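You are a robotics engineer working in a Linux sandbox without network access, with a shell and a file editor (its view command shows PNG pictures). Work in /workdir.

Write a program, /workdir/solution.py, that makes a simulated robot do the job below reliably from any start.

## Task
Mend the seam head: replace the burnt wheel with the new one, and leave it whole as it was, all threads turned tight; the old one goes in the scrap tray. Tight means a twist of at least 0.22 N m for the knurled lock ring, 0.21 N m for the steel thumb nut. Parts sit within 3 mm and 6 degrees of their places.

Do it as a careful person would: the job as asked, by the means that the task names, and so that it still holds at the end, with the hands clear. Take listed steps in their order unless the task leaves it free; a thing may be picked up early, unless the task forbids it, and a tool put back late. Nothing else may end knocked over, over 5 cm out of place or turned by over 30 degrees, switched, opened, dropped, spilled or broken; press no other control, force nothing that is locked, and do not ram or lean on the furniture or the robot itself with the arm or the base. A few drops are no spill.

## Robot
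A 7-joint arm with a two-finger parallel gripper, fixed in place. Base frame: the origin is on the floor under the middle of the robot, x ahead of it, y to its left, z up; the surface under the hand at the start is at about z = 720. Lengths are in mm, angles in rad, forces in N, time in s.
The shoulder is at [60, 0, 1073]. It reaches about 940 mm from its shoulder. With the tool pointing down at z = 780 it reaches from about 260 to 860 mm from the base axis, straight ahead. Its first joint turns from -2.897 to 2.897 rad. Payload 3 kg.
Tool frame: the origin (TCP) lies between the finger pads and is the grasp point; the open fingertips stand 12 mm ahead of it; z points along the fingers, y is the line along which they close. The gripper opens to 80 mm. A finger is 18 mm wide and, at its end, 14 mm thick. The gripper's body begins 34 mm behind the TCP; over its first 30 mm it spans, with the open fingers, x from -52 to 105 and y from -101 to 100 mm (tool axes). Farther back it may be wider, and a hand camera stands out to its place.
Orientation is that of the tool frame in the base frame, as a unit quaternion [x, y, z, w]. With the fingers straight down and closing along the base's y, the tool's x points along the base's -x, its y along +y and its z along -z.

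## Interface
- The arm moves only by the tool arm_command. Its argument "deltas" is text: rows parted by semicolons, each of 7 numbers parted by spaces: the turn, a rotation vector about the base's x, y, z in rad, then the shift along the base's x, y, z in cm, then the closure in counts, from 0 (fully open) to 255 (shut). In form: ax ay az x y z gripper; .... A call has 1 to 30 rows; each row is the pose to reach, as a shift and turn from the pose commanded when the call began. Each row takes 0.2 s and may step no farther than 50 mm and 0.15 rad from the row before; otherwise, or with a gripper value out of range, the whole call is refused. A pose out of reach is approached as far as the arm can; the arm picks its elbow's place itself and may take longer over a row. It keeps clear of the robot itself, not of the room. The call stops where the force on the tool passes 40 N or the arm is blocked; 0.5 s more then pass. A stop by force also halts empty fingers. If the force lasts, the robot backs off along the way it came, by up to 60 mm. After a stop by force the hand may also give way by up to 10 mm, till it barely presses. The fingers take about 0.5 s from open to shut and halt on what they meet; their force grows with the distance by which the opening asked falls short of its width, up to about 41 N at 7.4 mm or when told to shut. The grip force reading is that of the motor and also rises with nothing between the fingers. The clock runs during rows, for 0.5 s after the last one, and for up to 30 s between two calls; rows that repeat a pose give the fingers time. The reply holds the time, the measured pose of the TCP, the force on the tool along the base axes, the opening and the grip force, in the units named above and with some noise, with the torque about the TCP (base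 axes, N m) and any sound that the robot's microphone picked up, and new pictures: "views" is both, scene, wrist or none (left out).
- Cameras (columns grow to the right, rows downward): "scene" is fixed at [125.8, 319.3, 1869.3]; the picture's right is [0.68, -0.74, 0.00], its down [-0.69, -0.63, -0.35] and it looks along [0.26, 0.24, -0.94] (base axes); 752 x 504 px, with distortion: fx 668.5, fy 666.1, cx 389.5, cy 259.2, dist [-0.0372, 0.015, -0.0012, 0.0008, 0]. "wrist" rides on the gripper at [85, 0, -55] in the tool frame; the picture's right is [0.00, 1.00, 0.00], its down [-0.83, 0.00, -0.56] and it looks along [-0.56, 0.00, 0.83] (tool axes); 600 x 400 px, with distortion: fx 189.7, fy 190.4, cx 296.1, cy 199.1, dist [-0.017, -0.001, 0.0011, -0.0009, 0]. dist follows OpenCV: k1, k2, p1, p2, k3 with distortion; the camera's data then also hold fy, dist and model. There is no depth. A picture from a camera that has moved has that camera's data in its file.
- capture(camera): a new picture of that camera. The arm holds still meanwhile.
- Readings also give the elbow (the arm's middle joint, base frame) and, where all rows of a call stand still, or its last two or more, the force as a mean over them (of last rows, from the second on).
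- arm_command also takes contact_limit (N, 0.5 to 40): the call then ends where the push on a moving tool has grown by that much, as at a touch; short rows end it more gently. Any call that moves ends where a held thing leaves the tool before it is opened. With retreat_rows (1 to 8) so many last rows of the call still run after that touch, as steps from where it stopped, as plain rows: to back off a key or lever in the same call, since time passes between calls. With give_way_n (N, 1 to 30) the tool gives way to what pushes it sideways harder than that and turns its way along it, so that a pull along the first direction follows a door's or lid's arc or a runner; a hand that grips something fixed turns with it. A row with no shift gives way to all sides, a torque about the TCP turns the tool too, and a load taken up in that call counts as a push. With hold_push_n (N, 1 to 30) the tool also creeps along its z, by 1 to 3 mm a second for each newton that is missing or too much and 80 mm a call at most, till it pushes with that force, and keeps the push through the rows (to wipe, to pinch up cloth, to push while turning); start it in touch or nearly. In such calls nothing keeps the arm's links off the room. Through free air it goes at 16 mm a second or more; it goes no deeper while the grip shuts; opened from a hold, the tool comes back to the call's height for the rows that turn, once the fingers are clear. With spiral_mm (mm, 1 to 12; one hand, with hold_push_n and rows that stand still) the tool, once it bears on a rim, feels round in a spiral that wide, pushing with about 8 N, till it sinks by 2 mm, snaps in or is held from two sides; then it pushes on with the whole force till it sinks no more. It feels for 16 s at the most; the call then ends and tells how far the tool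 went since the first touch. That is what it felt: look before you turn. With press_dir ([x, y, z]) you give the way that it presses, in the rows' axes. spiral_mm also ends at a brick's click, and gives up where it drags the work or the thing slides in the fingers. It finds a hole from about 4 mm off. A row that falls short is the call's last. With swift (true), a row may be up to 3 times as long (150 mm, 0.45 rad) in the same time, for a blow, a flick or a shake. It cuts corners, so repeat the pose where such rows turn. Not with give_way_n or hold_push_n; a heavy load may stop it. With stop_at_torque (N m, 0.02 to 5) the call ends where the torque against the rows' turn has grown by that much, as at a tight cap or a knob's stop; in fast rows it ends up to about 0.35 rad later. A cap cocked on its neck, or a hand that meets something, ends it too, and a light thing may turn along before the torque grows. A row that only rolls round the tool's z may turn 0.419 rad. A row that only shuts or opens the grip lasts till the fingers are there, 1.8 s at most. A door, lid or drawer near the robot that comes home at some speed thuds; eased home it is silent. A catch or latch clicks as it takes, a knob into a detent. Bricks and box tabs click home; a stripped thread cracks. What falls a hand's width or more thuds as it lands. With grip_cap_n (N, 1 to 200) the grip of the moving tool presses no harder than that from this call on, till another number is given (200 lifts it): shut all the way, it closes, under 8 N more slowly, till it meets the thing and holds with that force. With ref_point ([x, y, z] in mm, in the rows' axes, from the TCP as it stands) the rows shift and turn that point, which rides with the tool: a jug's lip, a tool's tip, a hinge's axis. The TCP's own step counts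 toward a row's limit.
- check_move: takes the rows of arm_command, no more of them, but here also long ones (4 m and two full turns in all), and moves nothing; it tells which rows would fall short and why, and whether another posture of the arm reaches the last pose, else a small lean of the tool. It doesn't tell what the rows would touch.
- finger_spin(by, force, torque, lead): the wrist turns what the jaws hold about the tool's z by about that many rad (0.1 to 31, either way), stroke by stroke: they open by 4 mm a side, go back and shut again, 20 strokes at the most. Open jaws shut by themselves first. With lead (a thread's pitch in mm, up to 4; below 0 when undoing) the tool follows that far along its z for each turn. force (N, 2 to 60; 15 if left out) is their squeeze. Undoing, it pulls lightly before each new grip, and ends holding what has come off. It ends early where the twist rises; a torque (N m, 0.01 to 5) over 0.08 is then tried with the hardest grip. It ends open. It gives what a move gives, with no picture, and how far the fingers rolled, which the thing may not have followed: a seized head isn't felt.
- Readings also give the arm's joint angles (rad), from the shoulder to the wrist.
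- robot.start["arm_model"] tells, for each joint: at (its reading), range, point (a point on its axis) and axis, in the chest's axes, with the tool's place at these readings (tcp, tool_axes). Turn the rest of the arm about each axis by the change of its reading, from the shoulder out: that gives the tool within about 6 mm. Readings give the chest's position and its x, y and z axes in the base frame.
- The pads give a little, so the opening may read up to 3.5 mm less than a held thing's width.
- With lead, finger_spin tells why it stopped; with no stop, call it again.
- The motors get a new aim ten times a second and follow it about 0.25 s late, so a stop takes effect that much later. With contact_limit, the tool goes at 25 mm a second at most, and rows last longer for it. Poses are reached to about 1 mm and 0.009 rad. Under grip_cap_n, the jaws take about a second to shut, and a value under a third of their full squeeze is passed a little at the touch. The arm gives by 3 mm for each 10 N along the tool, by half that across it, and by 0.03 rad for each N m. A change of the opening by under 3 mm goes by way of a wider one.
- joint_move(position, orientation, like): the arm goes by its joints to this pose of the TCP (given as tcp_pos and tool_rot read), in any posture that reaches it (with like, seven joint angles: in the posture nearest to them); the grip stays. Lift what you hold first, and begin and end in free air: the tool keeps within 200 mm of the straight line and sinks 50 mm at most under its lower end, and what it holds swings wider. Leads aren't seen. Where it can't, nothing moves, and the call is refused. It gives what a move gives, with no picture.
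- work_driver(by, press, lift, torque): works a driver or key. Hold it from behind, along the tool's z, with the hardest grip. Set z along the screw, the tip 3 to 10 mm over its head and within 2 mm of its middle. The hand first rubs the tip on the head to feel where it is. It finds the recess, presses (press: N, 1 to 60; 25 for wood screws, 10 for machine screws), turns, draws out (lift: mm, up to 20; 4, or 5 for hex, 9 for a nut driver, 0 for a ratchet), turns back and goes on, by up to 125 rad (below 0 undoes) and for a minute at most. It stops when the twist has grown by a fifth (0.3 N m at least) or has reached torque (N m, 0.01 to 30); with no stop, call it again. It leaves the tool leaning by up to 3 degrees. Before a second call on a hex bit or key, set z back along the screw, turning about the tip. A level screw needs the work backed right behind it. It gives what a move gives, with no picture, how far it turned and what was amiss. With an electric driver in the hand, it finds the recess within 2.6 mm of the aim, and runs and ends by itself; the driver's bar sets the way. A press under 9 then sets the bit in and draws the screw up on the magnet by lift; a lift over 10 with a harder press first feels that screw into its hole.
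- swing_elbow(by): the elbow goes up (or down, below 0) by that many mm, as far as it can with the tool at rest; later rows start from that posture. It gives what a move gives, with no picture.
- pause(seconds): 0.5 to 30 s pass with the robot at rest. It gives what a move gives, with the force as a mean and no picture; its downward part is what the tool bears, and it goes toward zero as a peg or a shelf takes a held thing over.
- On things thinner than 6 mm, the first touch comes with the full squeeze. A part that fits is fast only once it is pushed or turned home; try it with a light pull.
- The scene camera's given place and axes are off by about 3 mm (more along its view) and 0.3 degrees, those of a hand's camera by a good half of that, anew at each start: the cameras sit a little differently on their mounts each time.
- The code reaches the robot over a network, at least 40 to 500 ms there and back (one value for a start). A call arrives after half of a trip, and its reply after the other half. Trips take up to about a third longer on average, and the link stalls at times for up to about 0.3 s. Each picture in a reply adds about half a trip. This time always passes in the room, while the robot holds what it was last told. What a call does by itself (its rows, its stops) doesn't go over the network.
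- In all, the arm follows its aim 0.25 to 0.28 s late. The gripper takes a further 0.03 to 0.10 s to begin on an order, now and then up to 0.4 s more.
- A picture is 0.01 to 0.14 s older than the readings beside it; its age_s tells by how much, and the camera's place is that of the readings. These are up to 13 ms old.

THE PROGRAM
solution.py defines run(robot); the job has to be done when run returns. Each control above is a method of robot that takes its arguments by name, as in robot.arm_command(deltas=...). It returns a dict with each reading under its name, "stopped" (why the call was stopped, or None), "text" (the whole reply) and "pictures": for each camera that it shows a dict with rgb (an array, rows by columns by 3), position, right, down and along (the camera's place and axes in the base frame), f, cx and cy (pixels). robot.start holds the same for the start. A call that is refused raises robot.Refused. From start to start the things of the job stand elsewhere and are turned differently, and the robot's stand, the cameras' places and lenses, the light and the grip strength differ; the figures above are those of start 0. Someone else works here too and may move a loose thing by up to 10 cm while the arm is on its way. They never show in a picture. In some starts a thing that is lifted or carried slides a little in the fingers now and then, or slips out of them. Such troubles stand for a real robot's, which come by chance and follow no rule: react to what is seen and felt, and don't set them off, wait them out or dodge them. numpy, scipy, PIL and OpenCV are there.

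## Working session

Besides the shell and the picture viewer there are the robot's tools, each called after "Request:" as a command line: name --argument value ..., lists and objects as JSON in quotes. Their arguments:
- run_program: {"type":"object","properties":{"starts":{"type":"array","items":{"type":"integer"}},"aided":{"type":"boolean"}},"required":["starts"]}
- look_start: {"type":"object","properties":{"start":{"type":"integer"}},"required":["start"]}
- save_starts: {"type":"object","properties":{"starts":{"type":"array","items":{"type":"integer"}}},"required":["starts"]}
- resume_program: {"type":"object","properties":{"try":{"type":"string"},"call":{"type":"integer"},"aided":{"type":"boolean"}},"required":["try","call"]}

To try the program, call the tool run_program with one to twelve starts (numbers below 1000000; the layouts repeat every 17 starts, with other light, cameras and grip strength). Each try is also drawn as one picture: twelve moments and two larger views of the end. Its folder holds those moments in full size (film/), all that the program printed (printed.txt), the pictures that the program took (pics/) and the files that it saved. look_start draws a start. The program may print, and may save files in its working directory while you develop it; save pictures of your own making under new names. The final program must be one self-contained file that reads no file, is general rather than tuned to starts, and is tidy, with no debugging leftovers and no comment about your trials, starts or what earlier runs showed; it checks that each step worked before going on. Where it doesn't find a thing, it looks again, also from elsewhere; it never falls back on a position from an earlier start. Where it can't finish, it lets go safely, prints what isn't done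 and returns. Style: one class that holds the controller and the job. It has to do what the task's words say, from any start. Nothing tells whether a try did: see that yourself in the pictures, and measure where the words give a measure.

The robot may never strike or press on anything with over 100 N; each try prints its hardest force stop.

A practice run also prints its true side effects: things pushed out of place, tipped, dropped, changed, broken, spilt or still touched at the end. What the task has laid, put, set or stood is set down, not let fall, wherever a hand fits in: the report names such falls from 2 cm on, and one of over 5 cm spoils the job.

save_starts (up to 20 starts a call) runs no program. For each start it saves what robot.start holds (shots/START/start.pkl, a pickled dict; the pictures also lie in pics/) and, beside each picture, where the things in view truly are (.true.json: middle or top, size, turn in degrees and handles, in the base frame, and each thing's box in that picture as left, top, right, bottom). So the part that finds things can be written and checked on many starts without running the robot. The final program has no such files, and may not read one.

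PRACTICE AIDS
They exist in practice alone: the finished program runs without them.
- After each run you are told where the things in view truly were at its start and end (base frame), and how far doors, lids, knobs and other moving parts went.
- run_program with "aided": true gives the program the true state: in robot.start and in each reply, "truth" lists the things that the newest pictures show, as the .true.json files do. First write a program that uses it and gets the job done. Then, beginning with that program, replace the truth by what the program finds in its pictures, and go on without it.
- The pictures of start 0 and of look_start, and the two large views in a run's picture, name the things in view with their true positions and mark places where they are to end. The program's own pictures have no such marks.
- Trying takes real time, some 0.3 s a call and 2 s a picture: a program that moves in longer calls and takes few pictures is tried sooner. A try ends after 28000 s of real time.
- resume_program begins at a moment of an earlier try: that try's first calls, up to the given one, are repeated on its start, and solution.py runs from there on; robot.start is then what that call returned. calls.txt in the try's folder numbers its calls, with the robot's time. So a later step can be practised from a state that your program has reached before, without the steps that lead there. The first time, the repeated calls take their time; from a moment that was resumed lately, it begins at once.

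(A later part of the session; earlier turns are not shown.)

Request:
run_program --starts '[83,84,85,86,87,88,89,90,91,92,93,94]'

```text
start 83: the program ran to its end; ended at 1288 s after 636 calls; force stops 0; side effects: none; picture: runs/041_start83/film.png
truly, at the start (base frame, mm): new wheel middle [639.0, 222.0, 731.0], turned 81.0 degrees; clamp flange middle [650.0, 0.0, 808.0], turned -90.0 degrees; fibre washer middle [650.0, 0.0, 818.0], turned -90.0 degrees; water swivel middle [650.0, 0.0, 854.0], turned -90.0 degrees; bearing bridge middle [650.0, 0.0, 873.0], turned -90.0 degrees; knurled lock ring middle [650.0, 0.0, 831.0], turned -90.0 degrees; steel thumb nut middle [650.0, 85.0, 888.0], turned -90.0 degrees; steel thumb nut middle [650.0, -85.0, 888.0], turned -90.0 degrees; burnt wheel middle [650.0, 0.0, 791.0], turned -90.0 degrees; scrap tray top [550.0, -244.0, 724.0], turned -105.0 degrees
truly, at the end (base frame, mm): new wheel middle [650.0, 0.0, 791.0], turned 90.0 degrees; clamp flange middle [650.0, 0.0, 808.0], turned -90.0 degrees; fibre washer middle [650.0, 0.0, 818.0], turned -90.0 degrees; water swivel middle [650.0, 0.0, 854.0], turned -90.0 degrees; bearing bridge middle [650.0, 1.0, 873.0], turned -90.0 degrees; knurled lock ring middle [650.0, 0.0, 831.0], turned -127.0 degrees; steel thumb nut middle [650.0, 85.0, 888.0], turned -112.0 degrees; steel thumb nut middle [650.0, -85.0, 888.0], turned 20.0 degrees; burnt wheel middle [549.0, -243.0, 735.0], turned -177.0 degrees; scrap tray top [550.0, -244.0, 724.0], turned -105.0 degrees; leaflet middle [825.0, 115.0, 853.0], turned -92.0 degrees; scrap tray middle [550.0, -244.0, 732.0], turned -105.0 degrees
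Trying again: the right thumb nut slipped out.
The seam head is mended.

start 84: the program ran to its end; ended at 1195 s after 548 calls; force stops 0; side effects: none; picture: runs/041_start84/film.png
truly, at the start (base frame, mm): new wheel middle [245.0, 498.0, 731.0], turned -94.0 degrees; clamp flange middle [530.0, 530.0, 808.0], turned -45.0 degrees; fibre washer middle [530.0, 530.0, 818.0], turned -45.0 degrees; water swivel middle [530.0, 530.0, 854.0], turned -45.0 degrees; bearing bridge middle [530.0, 530.0, 873.0], turned -45.0 degrees; knurled lock ring middle [530.0, 530.0, 831.0], turned -45.0 degrees; steel thumb nut middle [470.0, 590.0, 888.0], turned -45.0 degrees; steel thumb nut middle [590.0, 470.0, 888.0], turned -45.0 degrees; burnt wheel middle [530.0, 530.0, 791.0], turned -45.0 degrees; scrap tray top [770.0, 366.0, 724.0], turned -43.0 degrees
truly, at the end (base frame, mm): new wheel middle [530.0, 531.0, 791.0], turned -44.0 degrees; clamp flange middle [531.0, 530.0, 808.0], turned -44.0 degrees; fibre washer middle [530.0, 530.0, 818.0], turned -45.0 degrees; water swivel middle [530.0, 530.0, 854.0], turned -45.0 degrees; bearing bridge middle [530.0, 530.0, 873.0], turned -45.0 degrees; knurled lock ring middle [530.0, 530.0, 831.0], turned -84.0 degrees; steel thumb nut middle [470.0, 590.0, 888.0], turned -71.0 degrees; steel thumb nut middle [590.0, 470.0, 888.0], turned -65.0 degrees; burnt wheel middle [770.0, 366.0, 735.0], turned -63.0 degrees; scrap tray top [770.0, 366.0, 724.0], turned -43.0 degrees; scrap tray middle [770.0, 366.0, 732.0], turned -43.0 degrees; leaflet middle [516.0, 828.0, 853.0], turned -58.0 degrees
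The seam head is mended.

start 85: the program ran to its end; ended at 1212 s after 558 calls; force stops 1, the hardest at 40 N; side effects: none; picture: runs/041_start85/film.png
truly, at the start (base frame, mm): new wheel middle [468.0, 423.0, 731.0], turned 7.0 degrees; clamp flange middle [566.0, 566.0, 808.0], turned -45.0 degrees; fibre washer middle [566.0, 566.0, 818.0], turned -45.0 degrees; water swivel middle [566.0, 566.0, 854.0], turned -45.0 degrees; bearing bridge middle [566.0, 566.0, 873.0], turned -45.0 degrees; knurled lock ring middle [566.0, 566.0, 831.0], turned -45.0 degrees; steel thumb nut middle [506.0, 626.0, 888.0], turned -45.0 degrees; steel thumb nut middle [626.0, 505.0, 888.0], turned -45.0 degrees; burnt wheel middle [566.0, 566.0, 791.0], turned -45.0 degrees; scrap tray top [752.0, 429.0, 724.0], turned -84.0 degrees
truly, at the end (base frame, mm): new wheel middle [565.0, 566.0, 791.0], turned 45.0 degrees; clamp flange middle [566.0, 566.0, 808.0], turned -45.0 degrees; fibre washer middle [566.0, 566.0, 818.0], turned -45.0 degrees; water swivel middle [566.0, 566.0, 854.0], turned -45.0 degrees; bearing bridge middle [565.0, 566.0, 873.0], turned -45.0 degrees; knurled lock ring middle [566.0, 566.0, 831.0], turned -83.0 degrees; steel thumb nut middle [506.0, 626.0, 888.0], turned -65.0 degrees; steel thumb nut middle [626.0, 505.0, 888.0], turned -66.0 degrees; burnt wheel middle [751.0, 430.0, 735.0], turned -58.0 degrees; scrap tray top [752.0, 429.0, 724.0], turned -84.0 degrees; scrap tray middle [752.0, 429.0, 732.0], turned -84.0 degrees
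The seam head is mended.

start 86: the program ran to its end; ended at 1537 s after 733 calls; force stops 0; side effects: none; picture: runs/041_start86/film.png
truly, at the start (base frame, mm): new wheel middle [305.0, 610.0, 731.0], turned -130.0 degrees; clamp flange middle [460.0, 601.0, 808.0], turned -45.0 degrees; fibre washer middle [460.0, 601.0, 818.0], turned -45.0 degrees; water swivel middle [460.0, 601.0, 854.0], turned -45.0 degrees; bearing bridge middle [460.0, 601.0, 873.0], turned -45.0 degrees; knurled lock ring middle [460.0, 601.0, 831.0], turned -45.0 degrees; steel thumb nut middle [400.0, 661.0, 888.0], turned -45.0 degrees; steel thumb nut middle [520.0, 541.0, 888.0], turned -45.0 degrees; burnt wheel middle [460.0, 601.0, 791.0], turned -45.0 degrees; scrap tray top [583.0, 409.0, 724.0], turned -67.0 degrees
truly, at the end (base frame, mm): new wheel middle [460.0, 601.0, 791.0], turned -134.0 degrees; clamp flange middle [460.0, 601.0, 808.0], turned -45.0 degrees; fibre washer middle [459.0, 601.0, 818.0], turned -46.0 degrees; water swivel middle [460.0, 601.0, 854.0], turned -21.0 degrees; bearing bridge middle [459.0, 601.0, 873.0], turned -45.0 degrees; knurled lock ring middle [460.0, 601.0, 831.0], turned -83.0 degrees; steel thumb nut middle [400.0, 661.0, 888.0], turned -82.0 degrees; steel thumb nut middle [520.0, 541.0, 888.0], turned -68.0 degrees; burnt wheel middle [585.0, 407.0, 735.0], turned -112.0 degrees; scrap tray top [586.0, 407.0, 724.0], turned -68.0 degrees; scrap tray middle [586.0, 407.0, 732.0], turned -68.0 degrees; leaflet middle [557.0, 911.0, 853.0], turned -32.0 degrees
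Trying again: the bearing bridge slipped out.
Trying again: the water swivel slipped out.
Trying again: the burnt wheel slipped out.
The seam head is mended.

start 87: the program ran to its end; ended at 1283 s after 559 calls; force stops 0; side effects: none; picture: runs/041_start87/film.png
truly, at the start (base frame, mm): new wheel middle [667.0, 198.0, 731.0], turned 162.0 degrees; clamp flange middle [650.0, 0.0, 808.0], turned -90.0 degrees; fibre washer middle [650.0, 0.0, 818.0], turned -90.0 degrees; water swivel middle [650.0, 0.0, 854.0], turned -90.0 degrees; bearing bridge middle [650.0, 0.0, 873.0], turned -90.0 degrees; knurled lock ring middle [650.0, 0.0, 831.0], turned -90.0 degrees; steel thumb nut middle [650.0, 85.0, 888.0], turned -90.0 degrees; steel thumb nut middle [650.0, -85.0, 888.0], turned -90.0 degrees; burnt wheel middle [650.0, 0.0, 791.0], turned -90.0 degrees; scrap tray top [555.0, -237.0, 724.0], turned -119.0 degrees; scrap tray middle [555.0, -237.0, 732.0], turned -119.0 degrees
truly, at the end (base frame, mm): new wheel middle [650.0, 0.0, 791.0], turned 180.0 degrees; clamp flange middle [650.0, 0.0, 808.0], turned -90.0 degrees; water swivel middle [650.0, 0.0, 854.0], turned -89.0 degrees; bearing bridge middle [650.0, 0.0, 873.0], turned -90.0 degrees; knurled lock ring middle [650.0, 0.0, 831.0], turned -127.0 degrees; steel thumb nut middle [650.0, 85.0, 888.0], turned -111.0 degrees; steel thumb nut middle [650.0, -85.0, 888.0], turned -114.0 degrees; burnt wheel middle [554.0, -237.0, 735.0], turned -176.0 degrees; scrap tray top [555.0, -237.0, 724.0], turned -119.0 degrees; scrap tray middle [555.0, -237.0, 732.0], turned -119.0 degrees; leaflet middle [859.0, 99.0, 853.0], turned -96.0 degrees
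The seam head is mended.

start 88: the program ran to its end; ended at 1108 s after 586 calls; force stops 0; side effects: none; picture: runs/041_start88/film.png
truly, at the start (base frame, mm): new wheel middle [652.0, 518.0, 731.0], turned -113.0 degrees; clamp flange middle [650.0, 250.0, 808.0], turned -90.0 degrees; fibre washer middle [650.0, 250.0, 818.0], turned -90.0 degrees; water swivel middle [650.0, 250.0, 854.0], turned -90.0 degrees; bearing bridge middle [650.0, 250.0, 873.0], turned -90.0 degrees; knurled lock ring middle [650.0, 250.0, 831.0], turned -90.0 degrees; steel thumb nut middle [650.0, 335.0, 888.0], turned -90.0 degrees; steel thumb nut middle [650.0, 165.0, 888.0], turned -90.0 degrees; burnt wheel middle [650.0, 250.0, 791.0], turned -90.0 degrees; scrap tray top [769.0, 43.0, 724.0], turned -116.0 degrees
truly, at the end (base frame, mm): new wheel middle [650.0, 250.0, 791.0], turned -90.0 degrees; clamp flange middle [650.0, 250.0, 808.0], turned -90.0 degrees; water swivel middle [650.0, 250.0, 854.0], turned -90.0 degrees; bearing bridge middle [650.0, 250.0, 873.0], turned -90.0 degrees; knurled lock ring middle [650.0, 250.0, 831.0], turned -130.0 degrees; steel thumb nut middle [650.0, 335.0, 888.0], turned -156.0 degrees; steel thumb nut middle [650.0, 165.0, 888.0], turned -111.0 degrees; burnt wheel middle [770.0, 47.0, 735.0], turned -86.0 degrees; scrap tray top [769.0, 43.0, 724.0], turned -116.0 degrees; scrap tray middle [769.0, 43.0, 732.0], turned -116.0 degrees; leaflet middle [902.0, 438.0, 853.0], turned -104.0 degrees
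The seam head is mended.

start 89: the program ran to its end; ended at 1074 s after 553 calls; force stops 0; side effects: none; picture: runs/041_start89/film.png
truly, at the start (base frame, mm): new wheel middle [588.0, 140.0, 731.0], turned -106.0 degrees; clamp flange middle [700.0, 0.0, 808.0], turned -90.0 degrees; fibre washer middle [700.0, 0.0, 818.0], turned -90.0 degrees; water swivel middle [700.0, 0.0, 854.0], turned -90.0 degrees; bearing bridge middle [700.0, 0.0, 873.0], turned -90.0 degrees; knurled lock ring middle [700.0, 0.0, 831.0], turned -90.0 degrees; steel thumb nut middle [700.0, 85.0, 888.0], turned -90.0 degrees; steel thumb nut middle [700.0, -85.0, 888.0], turned -90.0 degrees; burnt wheel middle [700.0, 0.0, 791.0], turned -90.0 degrees; scrap tray top [752.0, -306.0, 724.0], turned -94.0 degrees
truly, at the end (base frame, mm): new wheel middle [700.0, 0.0, 791.0], turned 1.0 degrees; clamp flange middle [700.0, 0.0, 808.0], turned -90.0 degrees; fibre washer middle [700.0, 0.0, 818.0], turned -89.0 degrees; water swivel middle [700.0, 0.0, 854.0], turned -90.0 degrees; bearing bridge middle [700.0, 1.0, 873.0], turned -90.0 degrees; knurled lock ring middle [700.0, 0.0, 831.0], turned -128.0 degrees; steel thumb nut middle [700.0, 85.0, 888.0], turned -109.0 degrees; steel thumb nut middle [700.0, -85.0, 888.0], turned -113.0 degrees; burnt wheel middle [751.0, -307.0, 735.0], turned -129.0 degrees; scrap tray top [752.0, -306.0, 724.0], turned -94.0 degrees; scrap tray middle [752.0, -306.0, 732.0], turned -94.0 degrees; leaflet middle [933.0, 215.0, 853.0], turned -108.0 degrees
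The seam head is mended.

start 90: the program ran to its end; ended at 1250 s after 603 calls; force stops 1, the hardest at 40 N; side effects: none; picture: runs/041_start90/film.png
truly, at the start (base frame, mm): new wheel middle [586.0, 288.0, 731.0], turned 4.0 degrees; clamp flange middle [700.0, 200.0, 808.0], turned -90.0 degrees; fibre washer middle [700.0, 200.0, 818.0], turned -90.0 degrees; water swivel middle [700.0, 200.0, 854.0], turned -90.0 degrees; bearing bridge middle [700.0, 200.0, 873.0], turned -90.0 degrees; knurled lock ring middle [700.0, 200.0, 831.0], turned -90.0 degrees; steel thumb nut middle [700.0, 285.0, 888.0], turned -90.0 degrees; steel thumb nut middle [700.0, 115.0, 888.0], turned -90.0 degrees; burnt wheel middle [700.0, 200.0, 791.0], turned -90.0 degrees; scrap tray top [809.0, -21.0, 724.0], turned -93.0 degrees
truly, at the end (base frame, mm): new wheel middle [700.0, 200.0, 791.0], turned -1.0 degrees; clamp flange middle [700.0, 200.0, 808.0], turned -90.0 degrees; fibre washer middle [700.0, 200.0, 818.0], turned -132.0 degrees; water swivel middle [700.0, 200.0, 854.0], turned -90.0 degrees; bearing bridge middle [700.0, 199.0, 873.0], turned -90.0 degrees; knurled lock ring middle [700.0, 200.0, 831.0], turned -131.0 degrees; steel thumb nut middle [700.0, 285.0, 888.0], turned -153.0 degrees; steel thumb nut middle [700.0, 115.0, 888.0], turned -112.0 degrees; burnt wheel middle [809.0, -21.0, 735.0], turned -91.0 degrees; scrap tray top [809.0, -21.0, 724.0], turned -93.0 degrees; scrap tray middle [809.0, -21.0, 732.0], turned -93.0 degrees; leaflet middle [896.0, 307.0, 853.0], turned -95.0 degrees
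Trying again: the fibre washer slipped out.
The seam head is mended.

start 91: the program ran to its end; ended at 1201 s after 567 calls; force stops 0; side effects: none; picture: runs/041_start91/film.png
truly, at the start (base frame, mm): new wheel middle [713.0, 353.0, 731.0], turned 43.0 degrees; clamp flange middle [650.0, 150.0, 808.0], turned -90.0 degrees; fibre washer middle [650.0, 150.0, 818.0], turned -90.0 degrees; water swivel middle [650.0, 150.0, 854.0], turned -90.0 degrees; bearing bridge middle [650.0, 150.0, 873.0], turned -90.0 degrees; knurled lock ring middle [650.0, 150.0, 831.0], turned -90.0 degrees; steel thumb nut middle [650.0, 235.0, 888.0], turned -90.0 degrees; steel thumb nut middle [650.0, 65.0, 888.0], turned -90.0 degrees; burnt wheel middle [650.0, 150.0, 791.0], turned -90.0 degrees; scrap tray top [711.0, -38.0, 724.0], turned -87.0 degrees
truly, at the end (base frame, mm): new wheel middle [650.0, 150.0, 791.0], turned 90.0 degrees; clamp flange middle [650.0, 150.0, 808.0], turned -127.0 degrees; fibre washer middle [650.0, 150.0, 818.0], turned -88.0 degrees; water swivel middle [650.0, 150.0, 854.0], turned -90.0 degrees; bearing bridge middle [650.0, 149.0, 873.0], turned -90.0 degrees; knurled lock ring middle [650.0, 150.0, 831.0], turned 6.0 degrees; steel thumb nut middle [650.0, 235.0, 888.0], turned -111.0 degrees; steel thumb nut middle [650.0, 65.0, 888.0], turned -122.0 degrees; burnt wheel middle [709.0, -38.0, 735.0], turned -109.0 degrees; scrap tray top [711.0, -38.0, 724.0], turned -87.0 degrees; scrap tray middle [711.0, -38.0, 732.0], turned -87.0 degrees; leaflet middle [927.0, 340.0, 853.0], turned -95.0 degrees
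The seam head is mended.

start 92: the program ran to its end; ended at 1149 s after 615 calls; force stops 0; side effects: none; picture: runs/041_start92/film.png
truly, at the start (base frame, mm): new wheel middle [651.0, 264.0, 731.0], turned 147.0 degrees; clamp flange middle [700.0, 50.0, 808.0], turned -90.0 degrees; fibre washer middle [700.0, 50.0, 818.0], turned -90.0 degrees; water swivel middle [700.0, 50.0, 854.0], turned -90.0 degrees; bearing bridge middle [700.0, 50.0, 873.0], turned -90.0 degrees; knurled lock ring middle [700.0, 50.0, 831.0], turned -90.0 degrees; steel thumb nut middle [700.0, 135.0, 888.0], turned -90.0 degrees; steel thumb nut middle [700.0, -35.0, 888.0], turned -90.0 degrees; burnt wheel middle [700.0, 50.0, 791.0], turned -90.0 degrees; scrap tray top [606.0, -218.0, 724.0], turned -63.0 degrees
truly, at the end (base frame, mm): new wheel middle [700.0, 50.0, 791.0], turned -180.0 degrees; clamp flange middle [700.0, 50.0, 808.0], turned -89.0 degrees; fibre washer middle [700.0, 50.0, 818.0], turned -91.0 degrees; water swivel middle [700.0, 50.0, 854.0], turned -96.0 degrees; bearing bridge middle [700.0, 51.0, 873.0], turned -90.0 degrees; knurled lock ring middle [700.0, 50.0, 831.0], turned -128.0 degrees; steel thumb nut middle [700.0, 135.0, 888.0], turned -114.0 degrees; steel thumb nut middle [700.0, -35.0, 888.0], turned -113.0 degrees; burnt wheel middle [606.0, -218.0, 735.0], turned 173.0 degrees; scrap tray top [606.0, -218.0, 724.0], turned -63.0 degrees; scrap tray middle [606.0, -218.0, 732.0], turned -63.0 degrees; leaflet middle [954.0, 173.0, 853.0], turned -95.0 degrees
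Trying again: the bearing bridge slipped out.
Trying again: the new wheel slipped out.
The seam head is mended.

start 93: the program ran to its end; ended at 370 s after 205 calls; force stops 0; side effects: bridge nut on the floor; picture: runs/041_start93/film.png
truly, at the start (base frame, mm): new wheel middle [724.0, 179.0, 731.0], turned 104.0 degrees; clamp flange middle [650.0, 0.0, 808.0], turned -90.0 degrees; water swivel middle [650.0, 0.0, 854.0], turned -90.0 degrees; bearing bridge middle [650.0, 0.0, 873.0], turned -90.0 degrees; knurled lock ring middle [650.0, 0.0, 831.0], turned -90.0 degrees; steel thumb nut middle [650.0, 85.0, 888.0], turned -90.0 degrees; steel thumb nut middle [650.0, -85.0, 888.0], turned -90.0 degrees; burnt wheel middle [650.0, 0.0, 791.0], turned -90.0 degrees; scrap tray top [699.0, -302.0, 724.0], turned -55.0 degrees
truly, at the end (base frame, mm): new wheel middle [724.0, 179.0, 731.0], turned 104.0 degrees; clamp flange middle [650.0, 0.0, 808.0], turned -90.0 degrees; water swivel middle [650.0, 0.0, 854.0], turned -90.0 degrees; bearing bridge middle [650.0, 0.0, 873.0], turned -90.0 degrees; knurled lock ring middle [650.0, 0.0, 831.0], turned -90.0 degrees; steel thumb nut middle [650.0, 85.0, 888.0], turned -90.0 degrees; burnt wheel middle [650.0, 0.0, 791.0], turned -90.0 degrees; scrap tray top [699.0, -302.0, 724.0], turned -55.0 degrees
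Trying again: the right thumb nut slipped out.
Trying again: the right thumb nut was not between the fingers.
Stopped: the right thumb nut was not found.
Not done: take off the right thumb nut, take off the left thumb nut, take off the bearing bridge, take off the water swivel, take off the knurled lock ring, take off the fibre washer, take off the clamp flange, take off the burnt wheel, scrap the burnt wheel, fit the new wheel, fit the clamp flange, fit the fibre washer, fit the knurled lock ring, fit the water swivel, fit the bearing bridge, fit the left thumb nut, fit the right thumb nut

start 94: the program ran to its end; ended at 1069 s after 557 calls; force stops 0; side effects: none; picture: runs/041_start94/film.png
truly, at the start (base frame, mm): new wheel middle [652.0, 299.0, 731.0], turned 140.0 degrees; clamp flange middle [700.0, 100.0, 808.0], turned -90.0 degrees; fibre washer middle [700.0, 100.0, 818.0], turned -90.0 degrees; water swivel middle [700.0, 100.0, 854.0], turned -90.0 degrees; bearing bridge middle [700.0, 100.0, 873.0], turned -90.0 degrees; knurled lock ring middle [700.0, 100.0, 831.0], turned -90.0 degrees; steel thumb nut middle [700.0, 185.0, 888.0], turned -90.0 degrees; steel thumb nut middle [700.0, 15.0, 888.0], turned -90.0 degrees; burnt wheel middle [700.0, 100.0, 791.0], turned -90.0 degrees; scrap tray top [556.0, -59.0, 724.0], turned -125.0 degrees; scrap tray middle [556.0, -59.0, 732.0], turned -125.0 degrees
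truly, at the end (base frame, mm): new wheel middle [700.0, 100.0, 791.0], turned 180.0 degrees; clamp flange middle [700.0, 100.0, 808.0], turned -91.0 degrees; fibre washer middle [700.0, 100.0, 818.0], turned -90.0 degrees; water swivel middle [700.0, 100.0, 854.0], turned -90.0 degrees; bearing bridge middle [701.0, 99.0, 873.0], turned -90.0 degrees; knurled lock ring middle [700.0, 100.0, 831.0], turned 7.0 degrees; steel thumb nut middle [700.0, 185.0, 888.0], turned -110.0 degrees; steel thumb nut middle [700.0, 15.0, 888.0], turned -111.0 degrees; burnt wheel middle [555.0, -58.0, 735.0], turned -112.0 degrees; scrap tray top [556.0, -59.0, 724.0], turned -125.0 degrees; scrap tray middle [556.0, -59.0, 732.0], turned -125.0 degrees
The seam head is mended.
```

View /workdir/runs/041_start93/film.png

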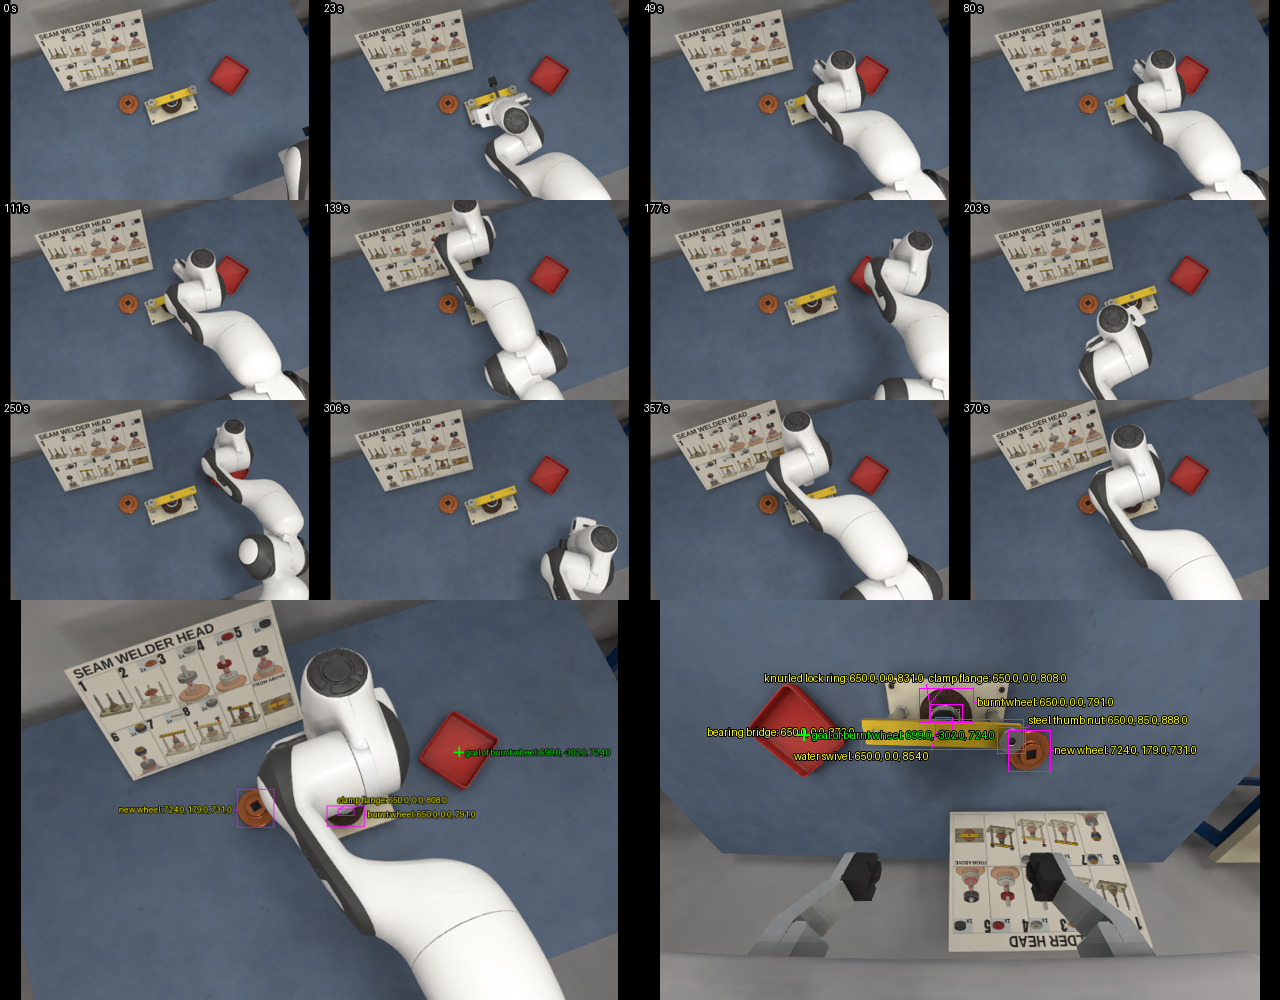

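View /workdir/runs/041_start94/film.png

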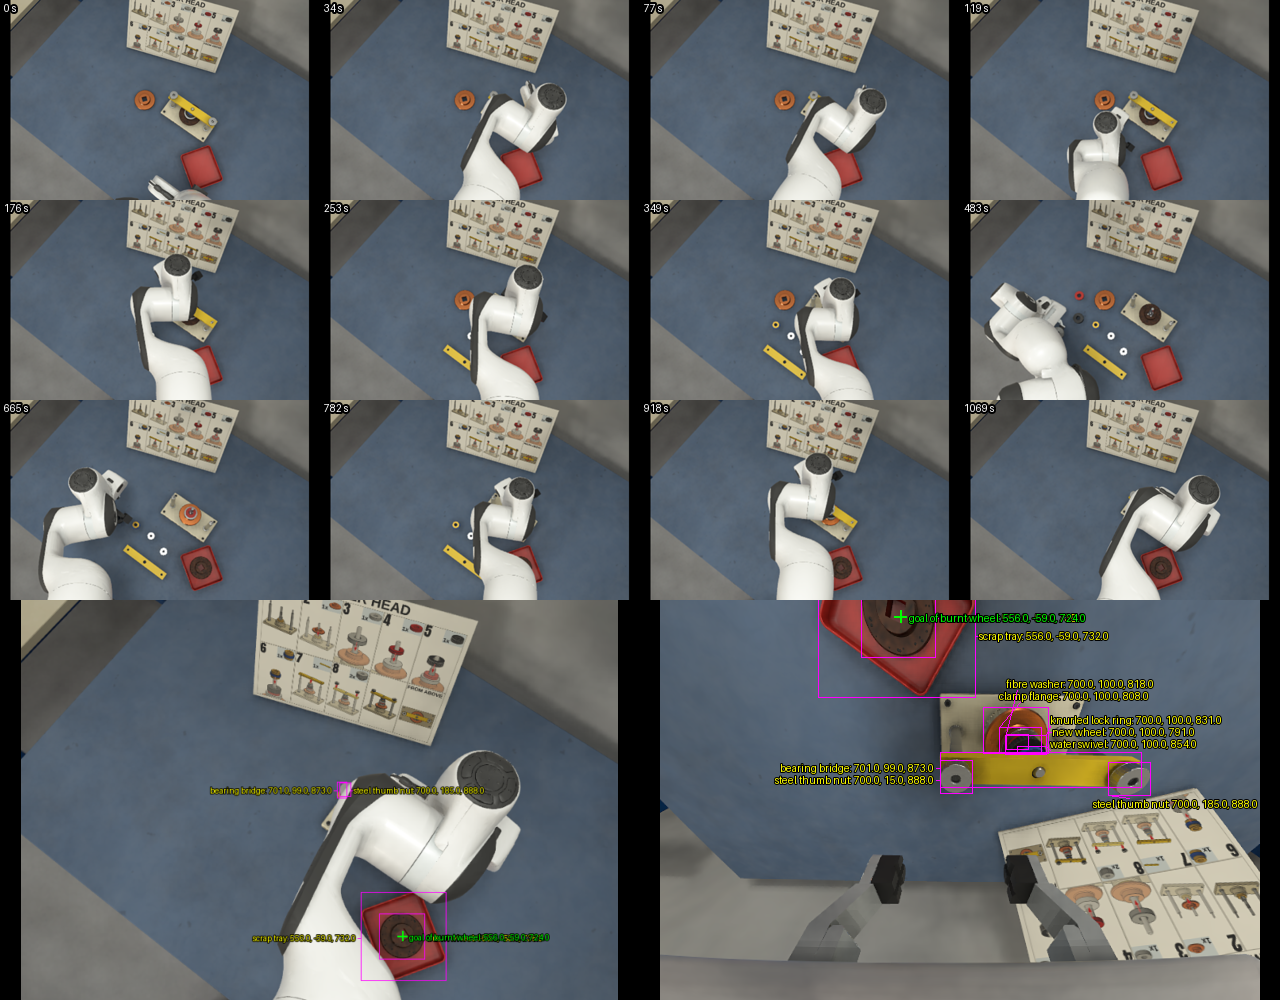

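```bash
cd /workdir && ls runs/041_start93 runs/041_start93/pics | head -120; cut -c1-170 runs/041_start93/calls.txt | head -130; cat dev/stat.py
```

```text
runs/041_start93:
calls.txt
film
film.png
pics
printed.txt
solution.py

runs/041_start93/pics:
000_scene.json
000_scene.png
000_wrist.json
000_wrist.png
004_wrist.json
004_wrist.png
008_wrist.json
008_wrist.png
011_wrist.json
011_wrist.png
013_wrist.json
013_wrist.png
016_wrist.json
016_wrist.png
018_wrist.json
018_wrist.png
019_scene.json
019_scene.png
071_wrist.json
071_wrist.png
074_wrist.json
074_wrist.png
075_scene.json
075_scene.png
084_wrist.json
084_wrist.png
089_wrist.json
089_wrist.png
096_wrist.json
096_wrist.png
102_wrist.json
102_wrist.png
107_wrist.json
107_wrist.png
108_scene.json
108_scene.png
112_wrist.json
112_wrist.png
118_wrist.json
118_wrist.png
122_wrist.json
122_wrist.png
124_scene.json
124_scene.png
127_wrist.json
127_wrist.png
130_wrist.json
130_wrist.png
134_wrist.json
134_wrist.png
135_scene.json
135_scene.png
138_wrist.json
138_wrist.png
142_wrist.json
142_wrist.png
148_wrist.json
148_wrist.png
154_wrist.json
154_wrist.png
164_wrist.json
164_wrist.png
165_scene.json
165_scene.png
169_wrist.json
169_wrist.png
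173_wrist.json
173_wrist.png
178_wrist.json
178_wrist.png
183_wrist.json
183_wrist.png
189_wrist.json
189_wrist.png
194_wrist.json
194_wrist.png
216_wrist.json
216_wrist.png
219_wrist.json
219_wrist.png
220_scene.json
220_scene.png
223_wrist.json
223_wrist.png
224_scene.json
224_scene.png
227_wrist.json
227_wrist.png
228_scene.json
228_scene.png
231_wrist.json
231_wrist.png
232_scene.json
232_scene.png
235_wrist.json
235_wrist.png
236_scene.json
236_scene.png
1 3.3 s check_move
2 5.9 s arm_command
3 6.1 s capture
4 6.9 s check_move
5 8.0 s arm_command
6 10.3 s arm_command
7 10.4 s capture
8 12.8 s arm_command
9 13.0 s capture
10 15.5 s arm_command
11 15.7 s capture
12 18.3 s arm_command
13 18.4 s capture
14 20.4 s arm_command
15 20.6 s capture
16 23.4 s capture
17 28.0 s arm_command
18 28.1 s check_move
19 29.6 s arm_command
20 36.3 s arm_command
21 37.8 s arm_command
22 38.7 s arm_command
23 41.0 s arm_command
24 42.1 s arm_command
25 45.1 s arm_command
26 49.5 s arm_command
27 52.6 s arm_command
28 57.0 s arm_command
29 60.1 s arm_command
30 65.0 s arm_command
31 68.1 s arm_command
32 72.6 s arm_command
33 75.7 s arm_command
34 80.1 s arm_command
35 83.2 s arm_command
36 87.7 s arm_command
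37 90.8 s arm_command
38 95.3 s arm_command
39 98.4 s arm_command
40 103.4 s arm_command
41 106.5 s arm_command
42 110.9 s arm_command
43 114.0 s arm_command
44 115.7 s arm_command
45 116.6 s arm_command
46 117.0 s check_move
47 117.2 s check_move
48 120.2 s arm_command
49 121.1 s arm_command
50 122.4 s arm_command
51 123.5 s arm_command
52 123.7 s check_move
53 127.5 s arm_command
54 127.7 s capture
55 128.0 s check_move
56 129.5 s arm_command
57 129.6 s capture
58 129.9 s capture
59 130.9 s check_move
60 132.2 s arm_command
61 135.2 s joint_move
62 135.4 s check_move
63 135.6 s check_move
64 138.8 s arm_command
65 139.9 s arm_command
66 140.0 s capture
67 141.5 s arm_command
68 141.7 s check_move
69 144.9 s arm_command
70 146.0 s arm_command
71 146.2 s capture
72 151.5 s arm_command
73 151.6 s check_move
74 155.9 s arm_command
75 157.4 s arm_command
76 157.5 s capture
77 159.5 s arm_command
78 159.7 s check_move
79 163.0 s arm_command
80 164.6 s arm_command
81 164.8 s capture
82 177.3 s arm_command
83 177.4 s check_move
84 179.7 s arm_command
85 179.8 s capture
86 180.1 s capture
87 181.2 s check_move
88 185.0 s arm_command
89 186.5 s arm_command
90 186.7 s capture
91 188.7 s arm_command
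92 188.8 s check_move
93 192.1 s arm_command
94 193.6 s arm_command
95 193.8 s capture
96 199.5 s arm_command
97 199.7 s check_move
98 202.1 s arm_command
99 202.3 s capture
100 202.5 s capture
101 203.6 s check_move
102 205.1 s arm_command
103 205.2 s capture
104 205.5 s check_move
105 208.8 s arm_command
106 208.9 s capture
107 217.2 s check_move
108 221.6 s arm_command
109 221.8 s capture
110 222.0 s capture
111 223.0 s check_move
112 226.9 s arm_command
113 227.1 s capture
114 227.3 s check_move
115 231.4 s arm_command
116 232.3 s arm_command
117 232.4 s capture
118 237.4 s arm_command
119 237.5 s check_move
120 241.4 s arm_command
121 242.9 s arm_command
122 243.1 s capture
123 245.1 s arm_command
124 245.2 s check_move
125 248.5 s arm_command
126 250.0 s arm_command
127 250.2 s capture
128 261.7 s arm_command
129 261.9 s check_move
130 264.7 s arm_command
import glob,re,sys,collections,numpy as np
R=collections.defaultdict(list)
for f in sorted(glob.glob(f'runs/{sys.argv[1]}*/log.txt')):
    L=open(f).read().split('\n'); sc=[]; tq=[]; last=[]
    for i,l in enumerate(L):
        if 'PIC' in l: sc=[]
        if '   spot' in l: sc.append(float(l.split()[-1]))
        m=re.search(r'ONPIN (.*) (True|False) (True|False)',l)
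        if m:
            k=m[1].replace('left ','').replace('right ',''); s=max(sc[:5]); R[k,m[2]].append(s if 'lock' not in k else s-sc[5])
        m=re.search(r'fit/screw/wind .* Tz (\S+)',l)
        if m: last.append(float(m[1]))
        if (l.startswith('=====') or 'mended' in l) and last: tq.append(last[-3:]); last=[]
    print(f[5:-8],tq)
for k in sorted(R): print(k,np.round([min(R[k]),np.median(R[k]),max(R[k])],2))
```

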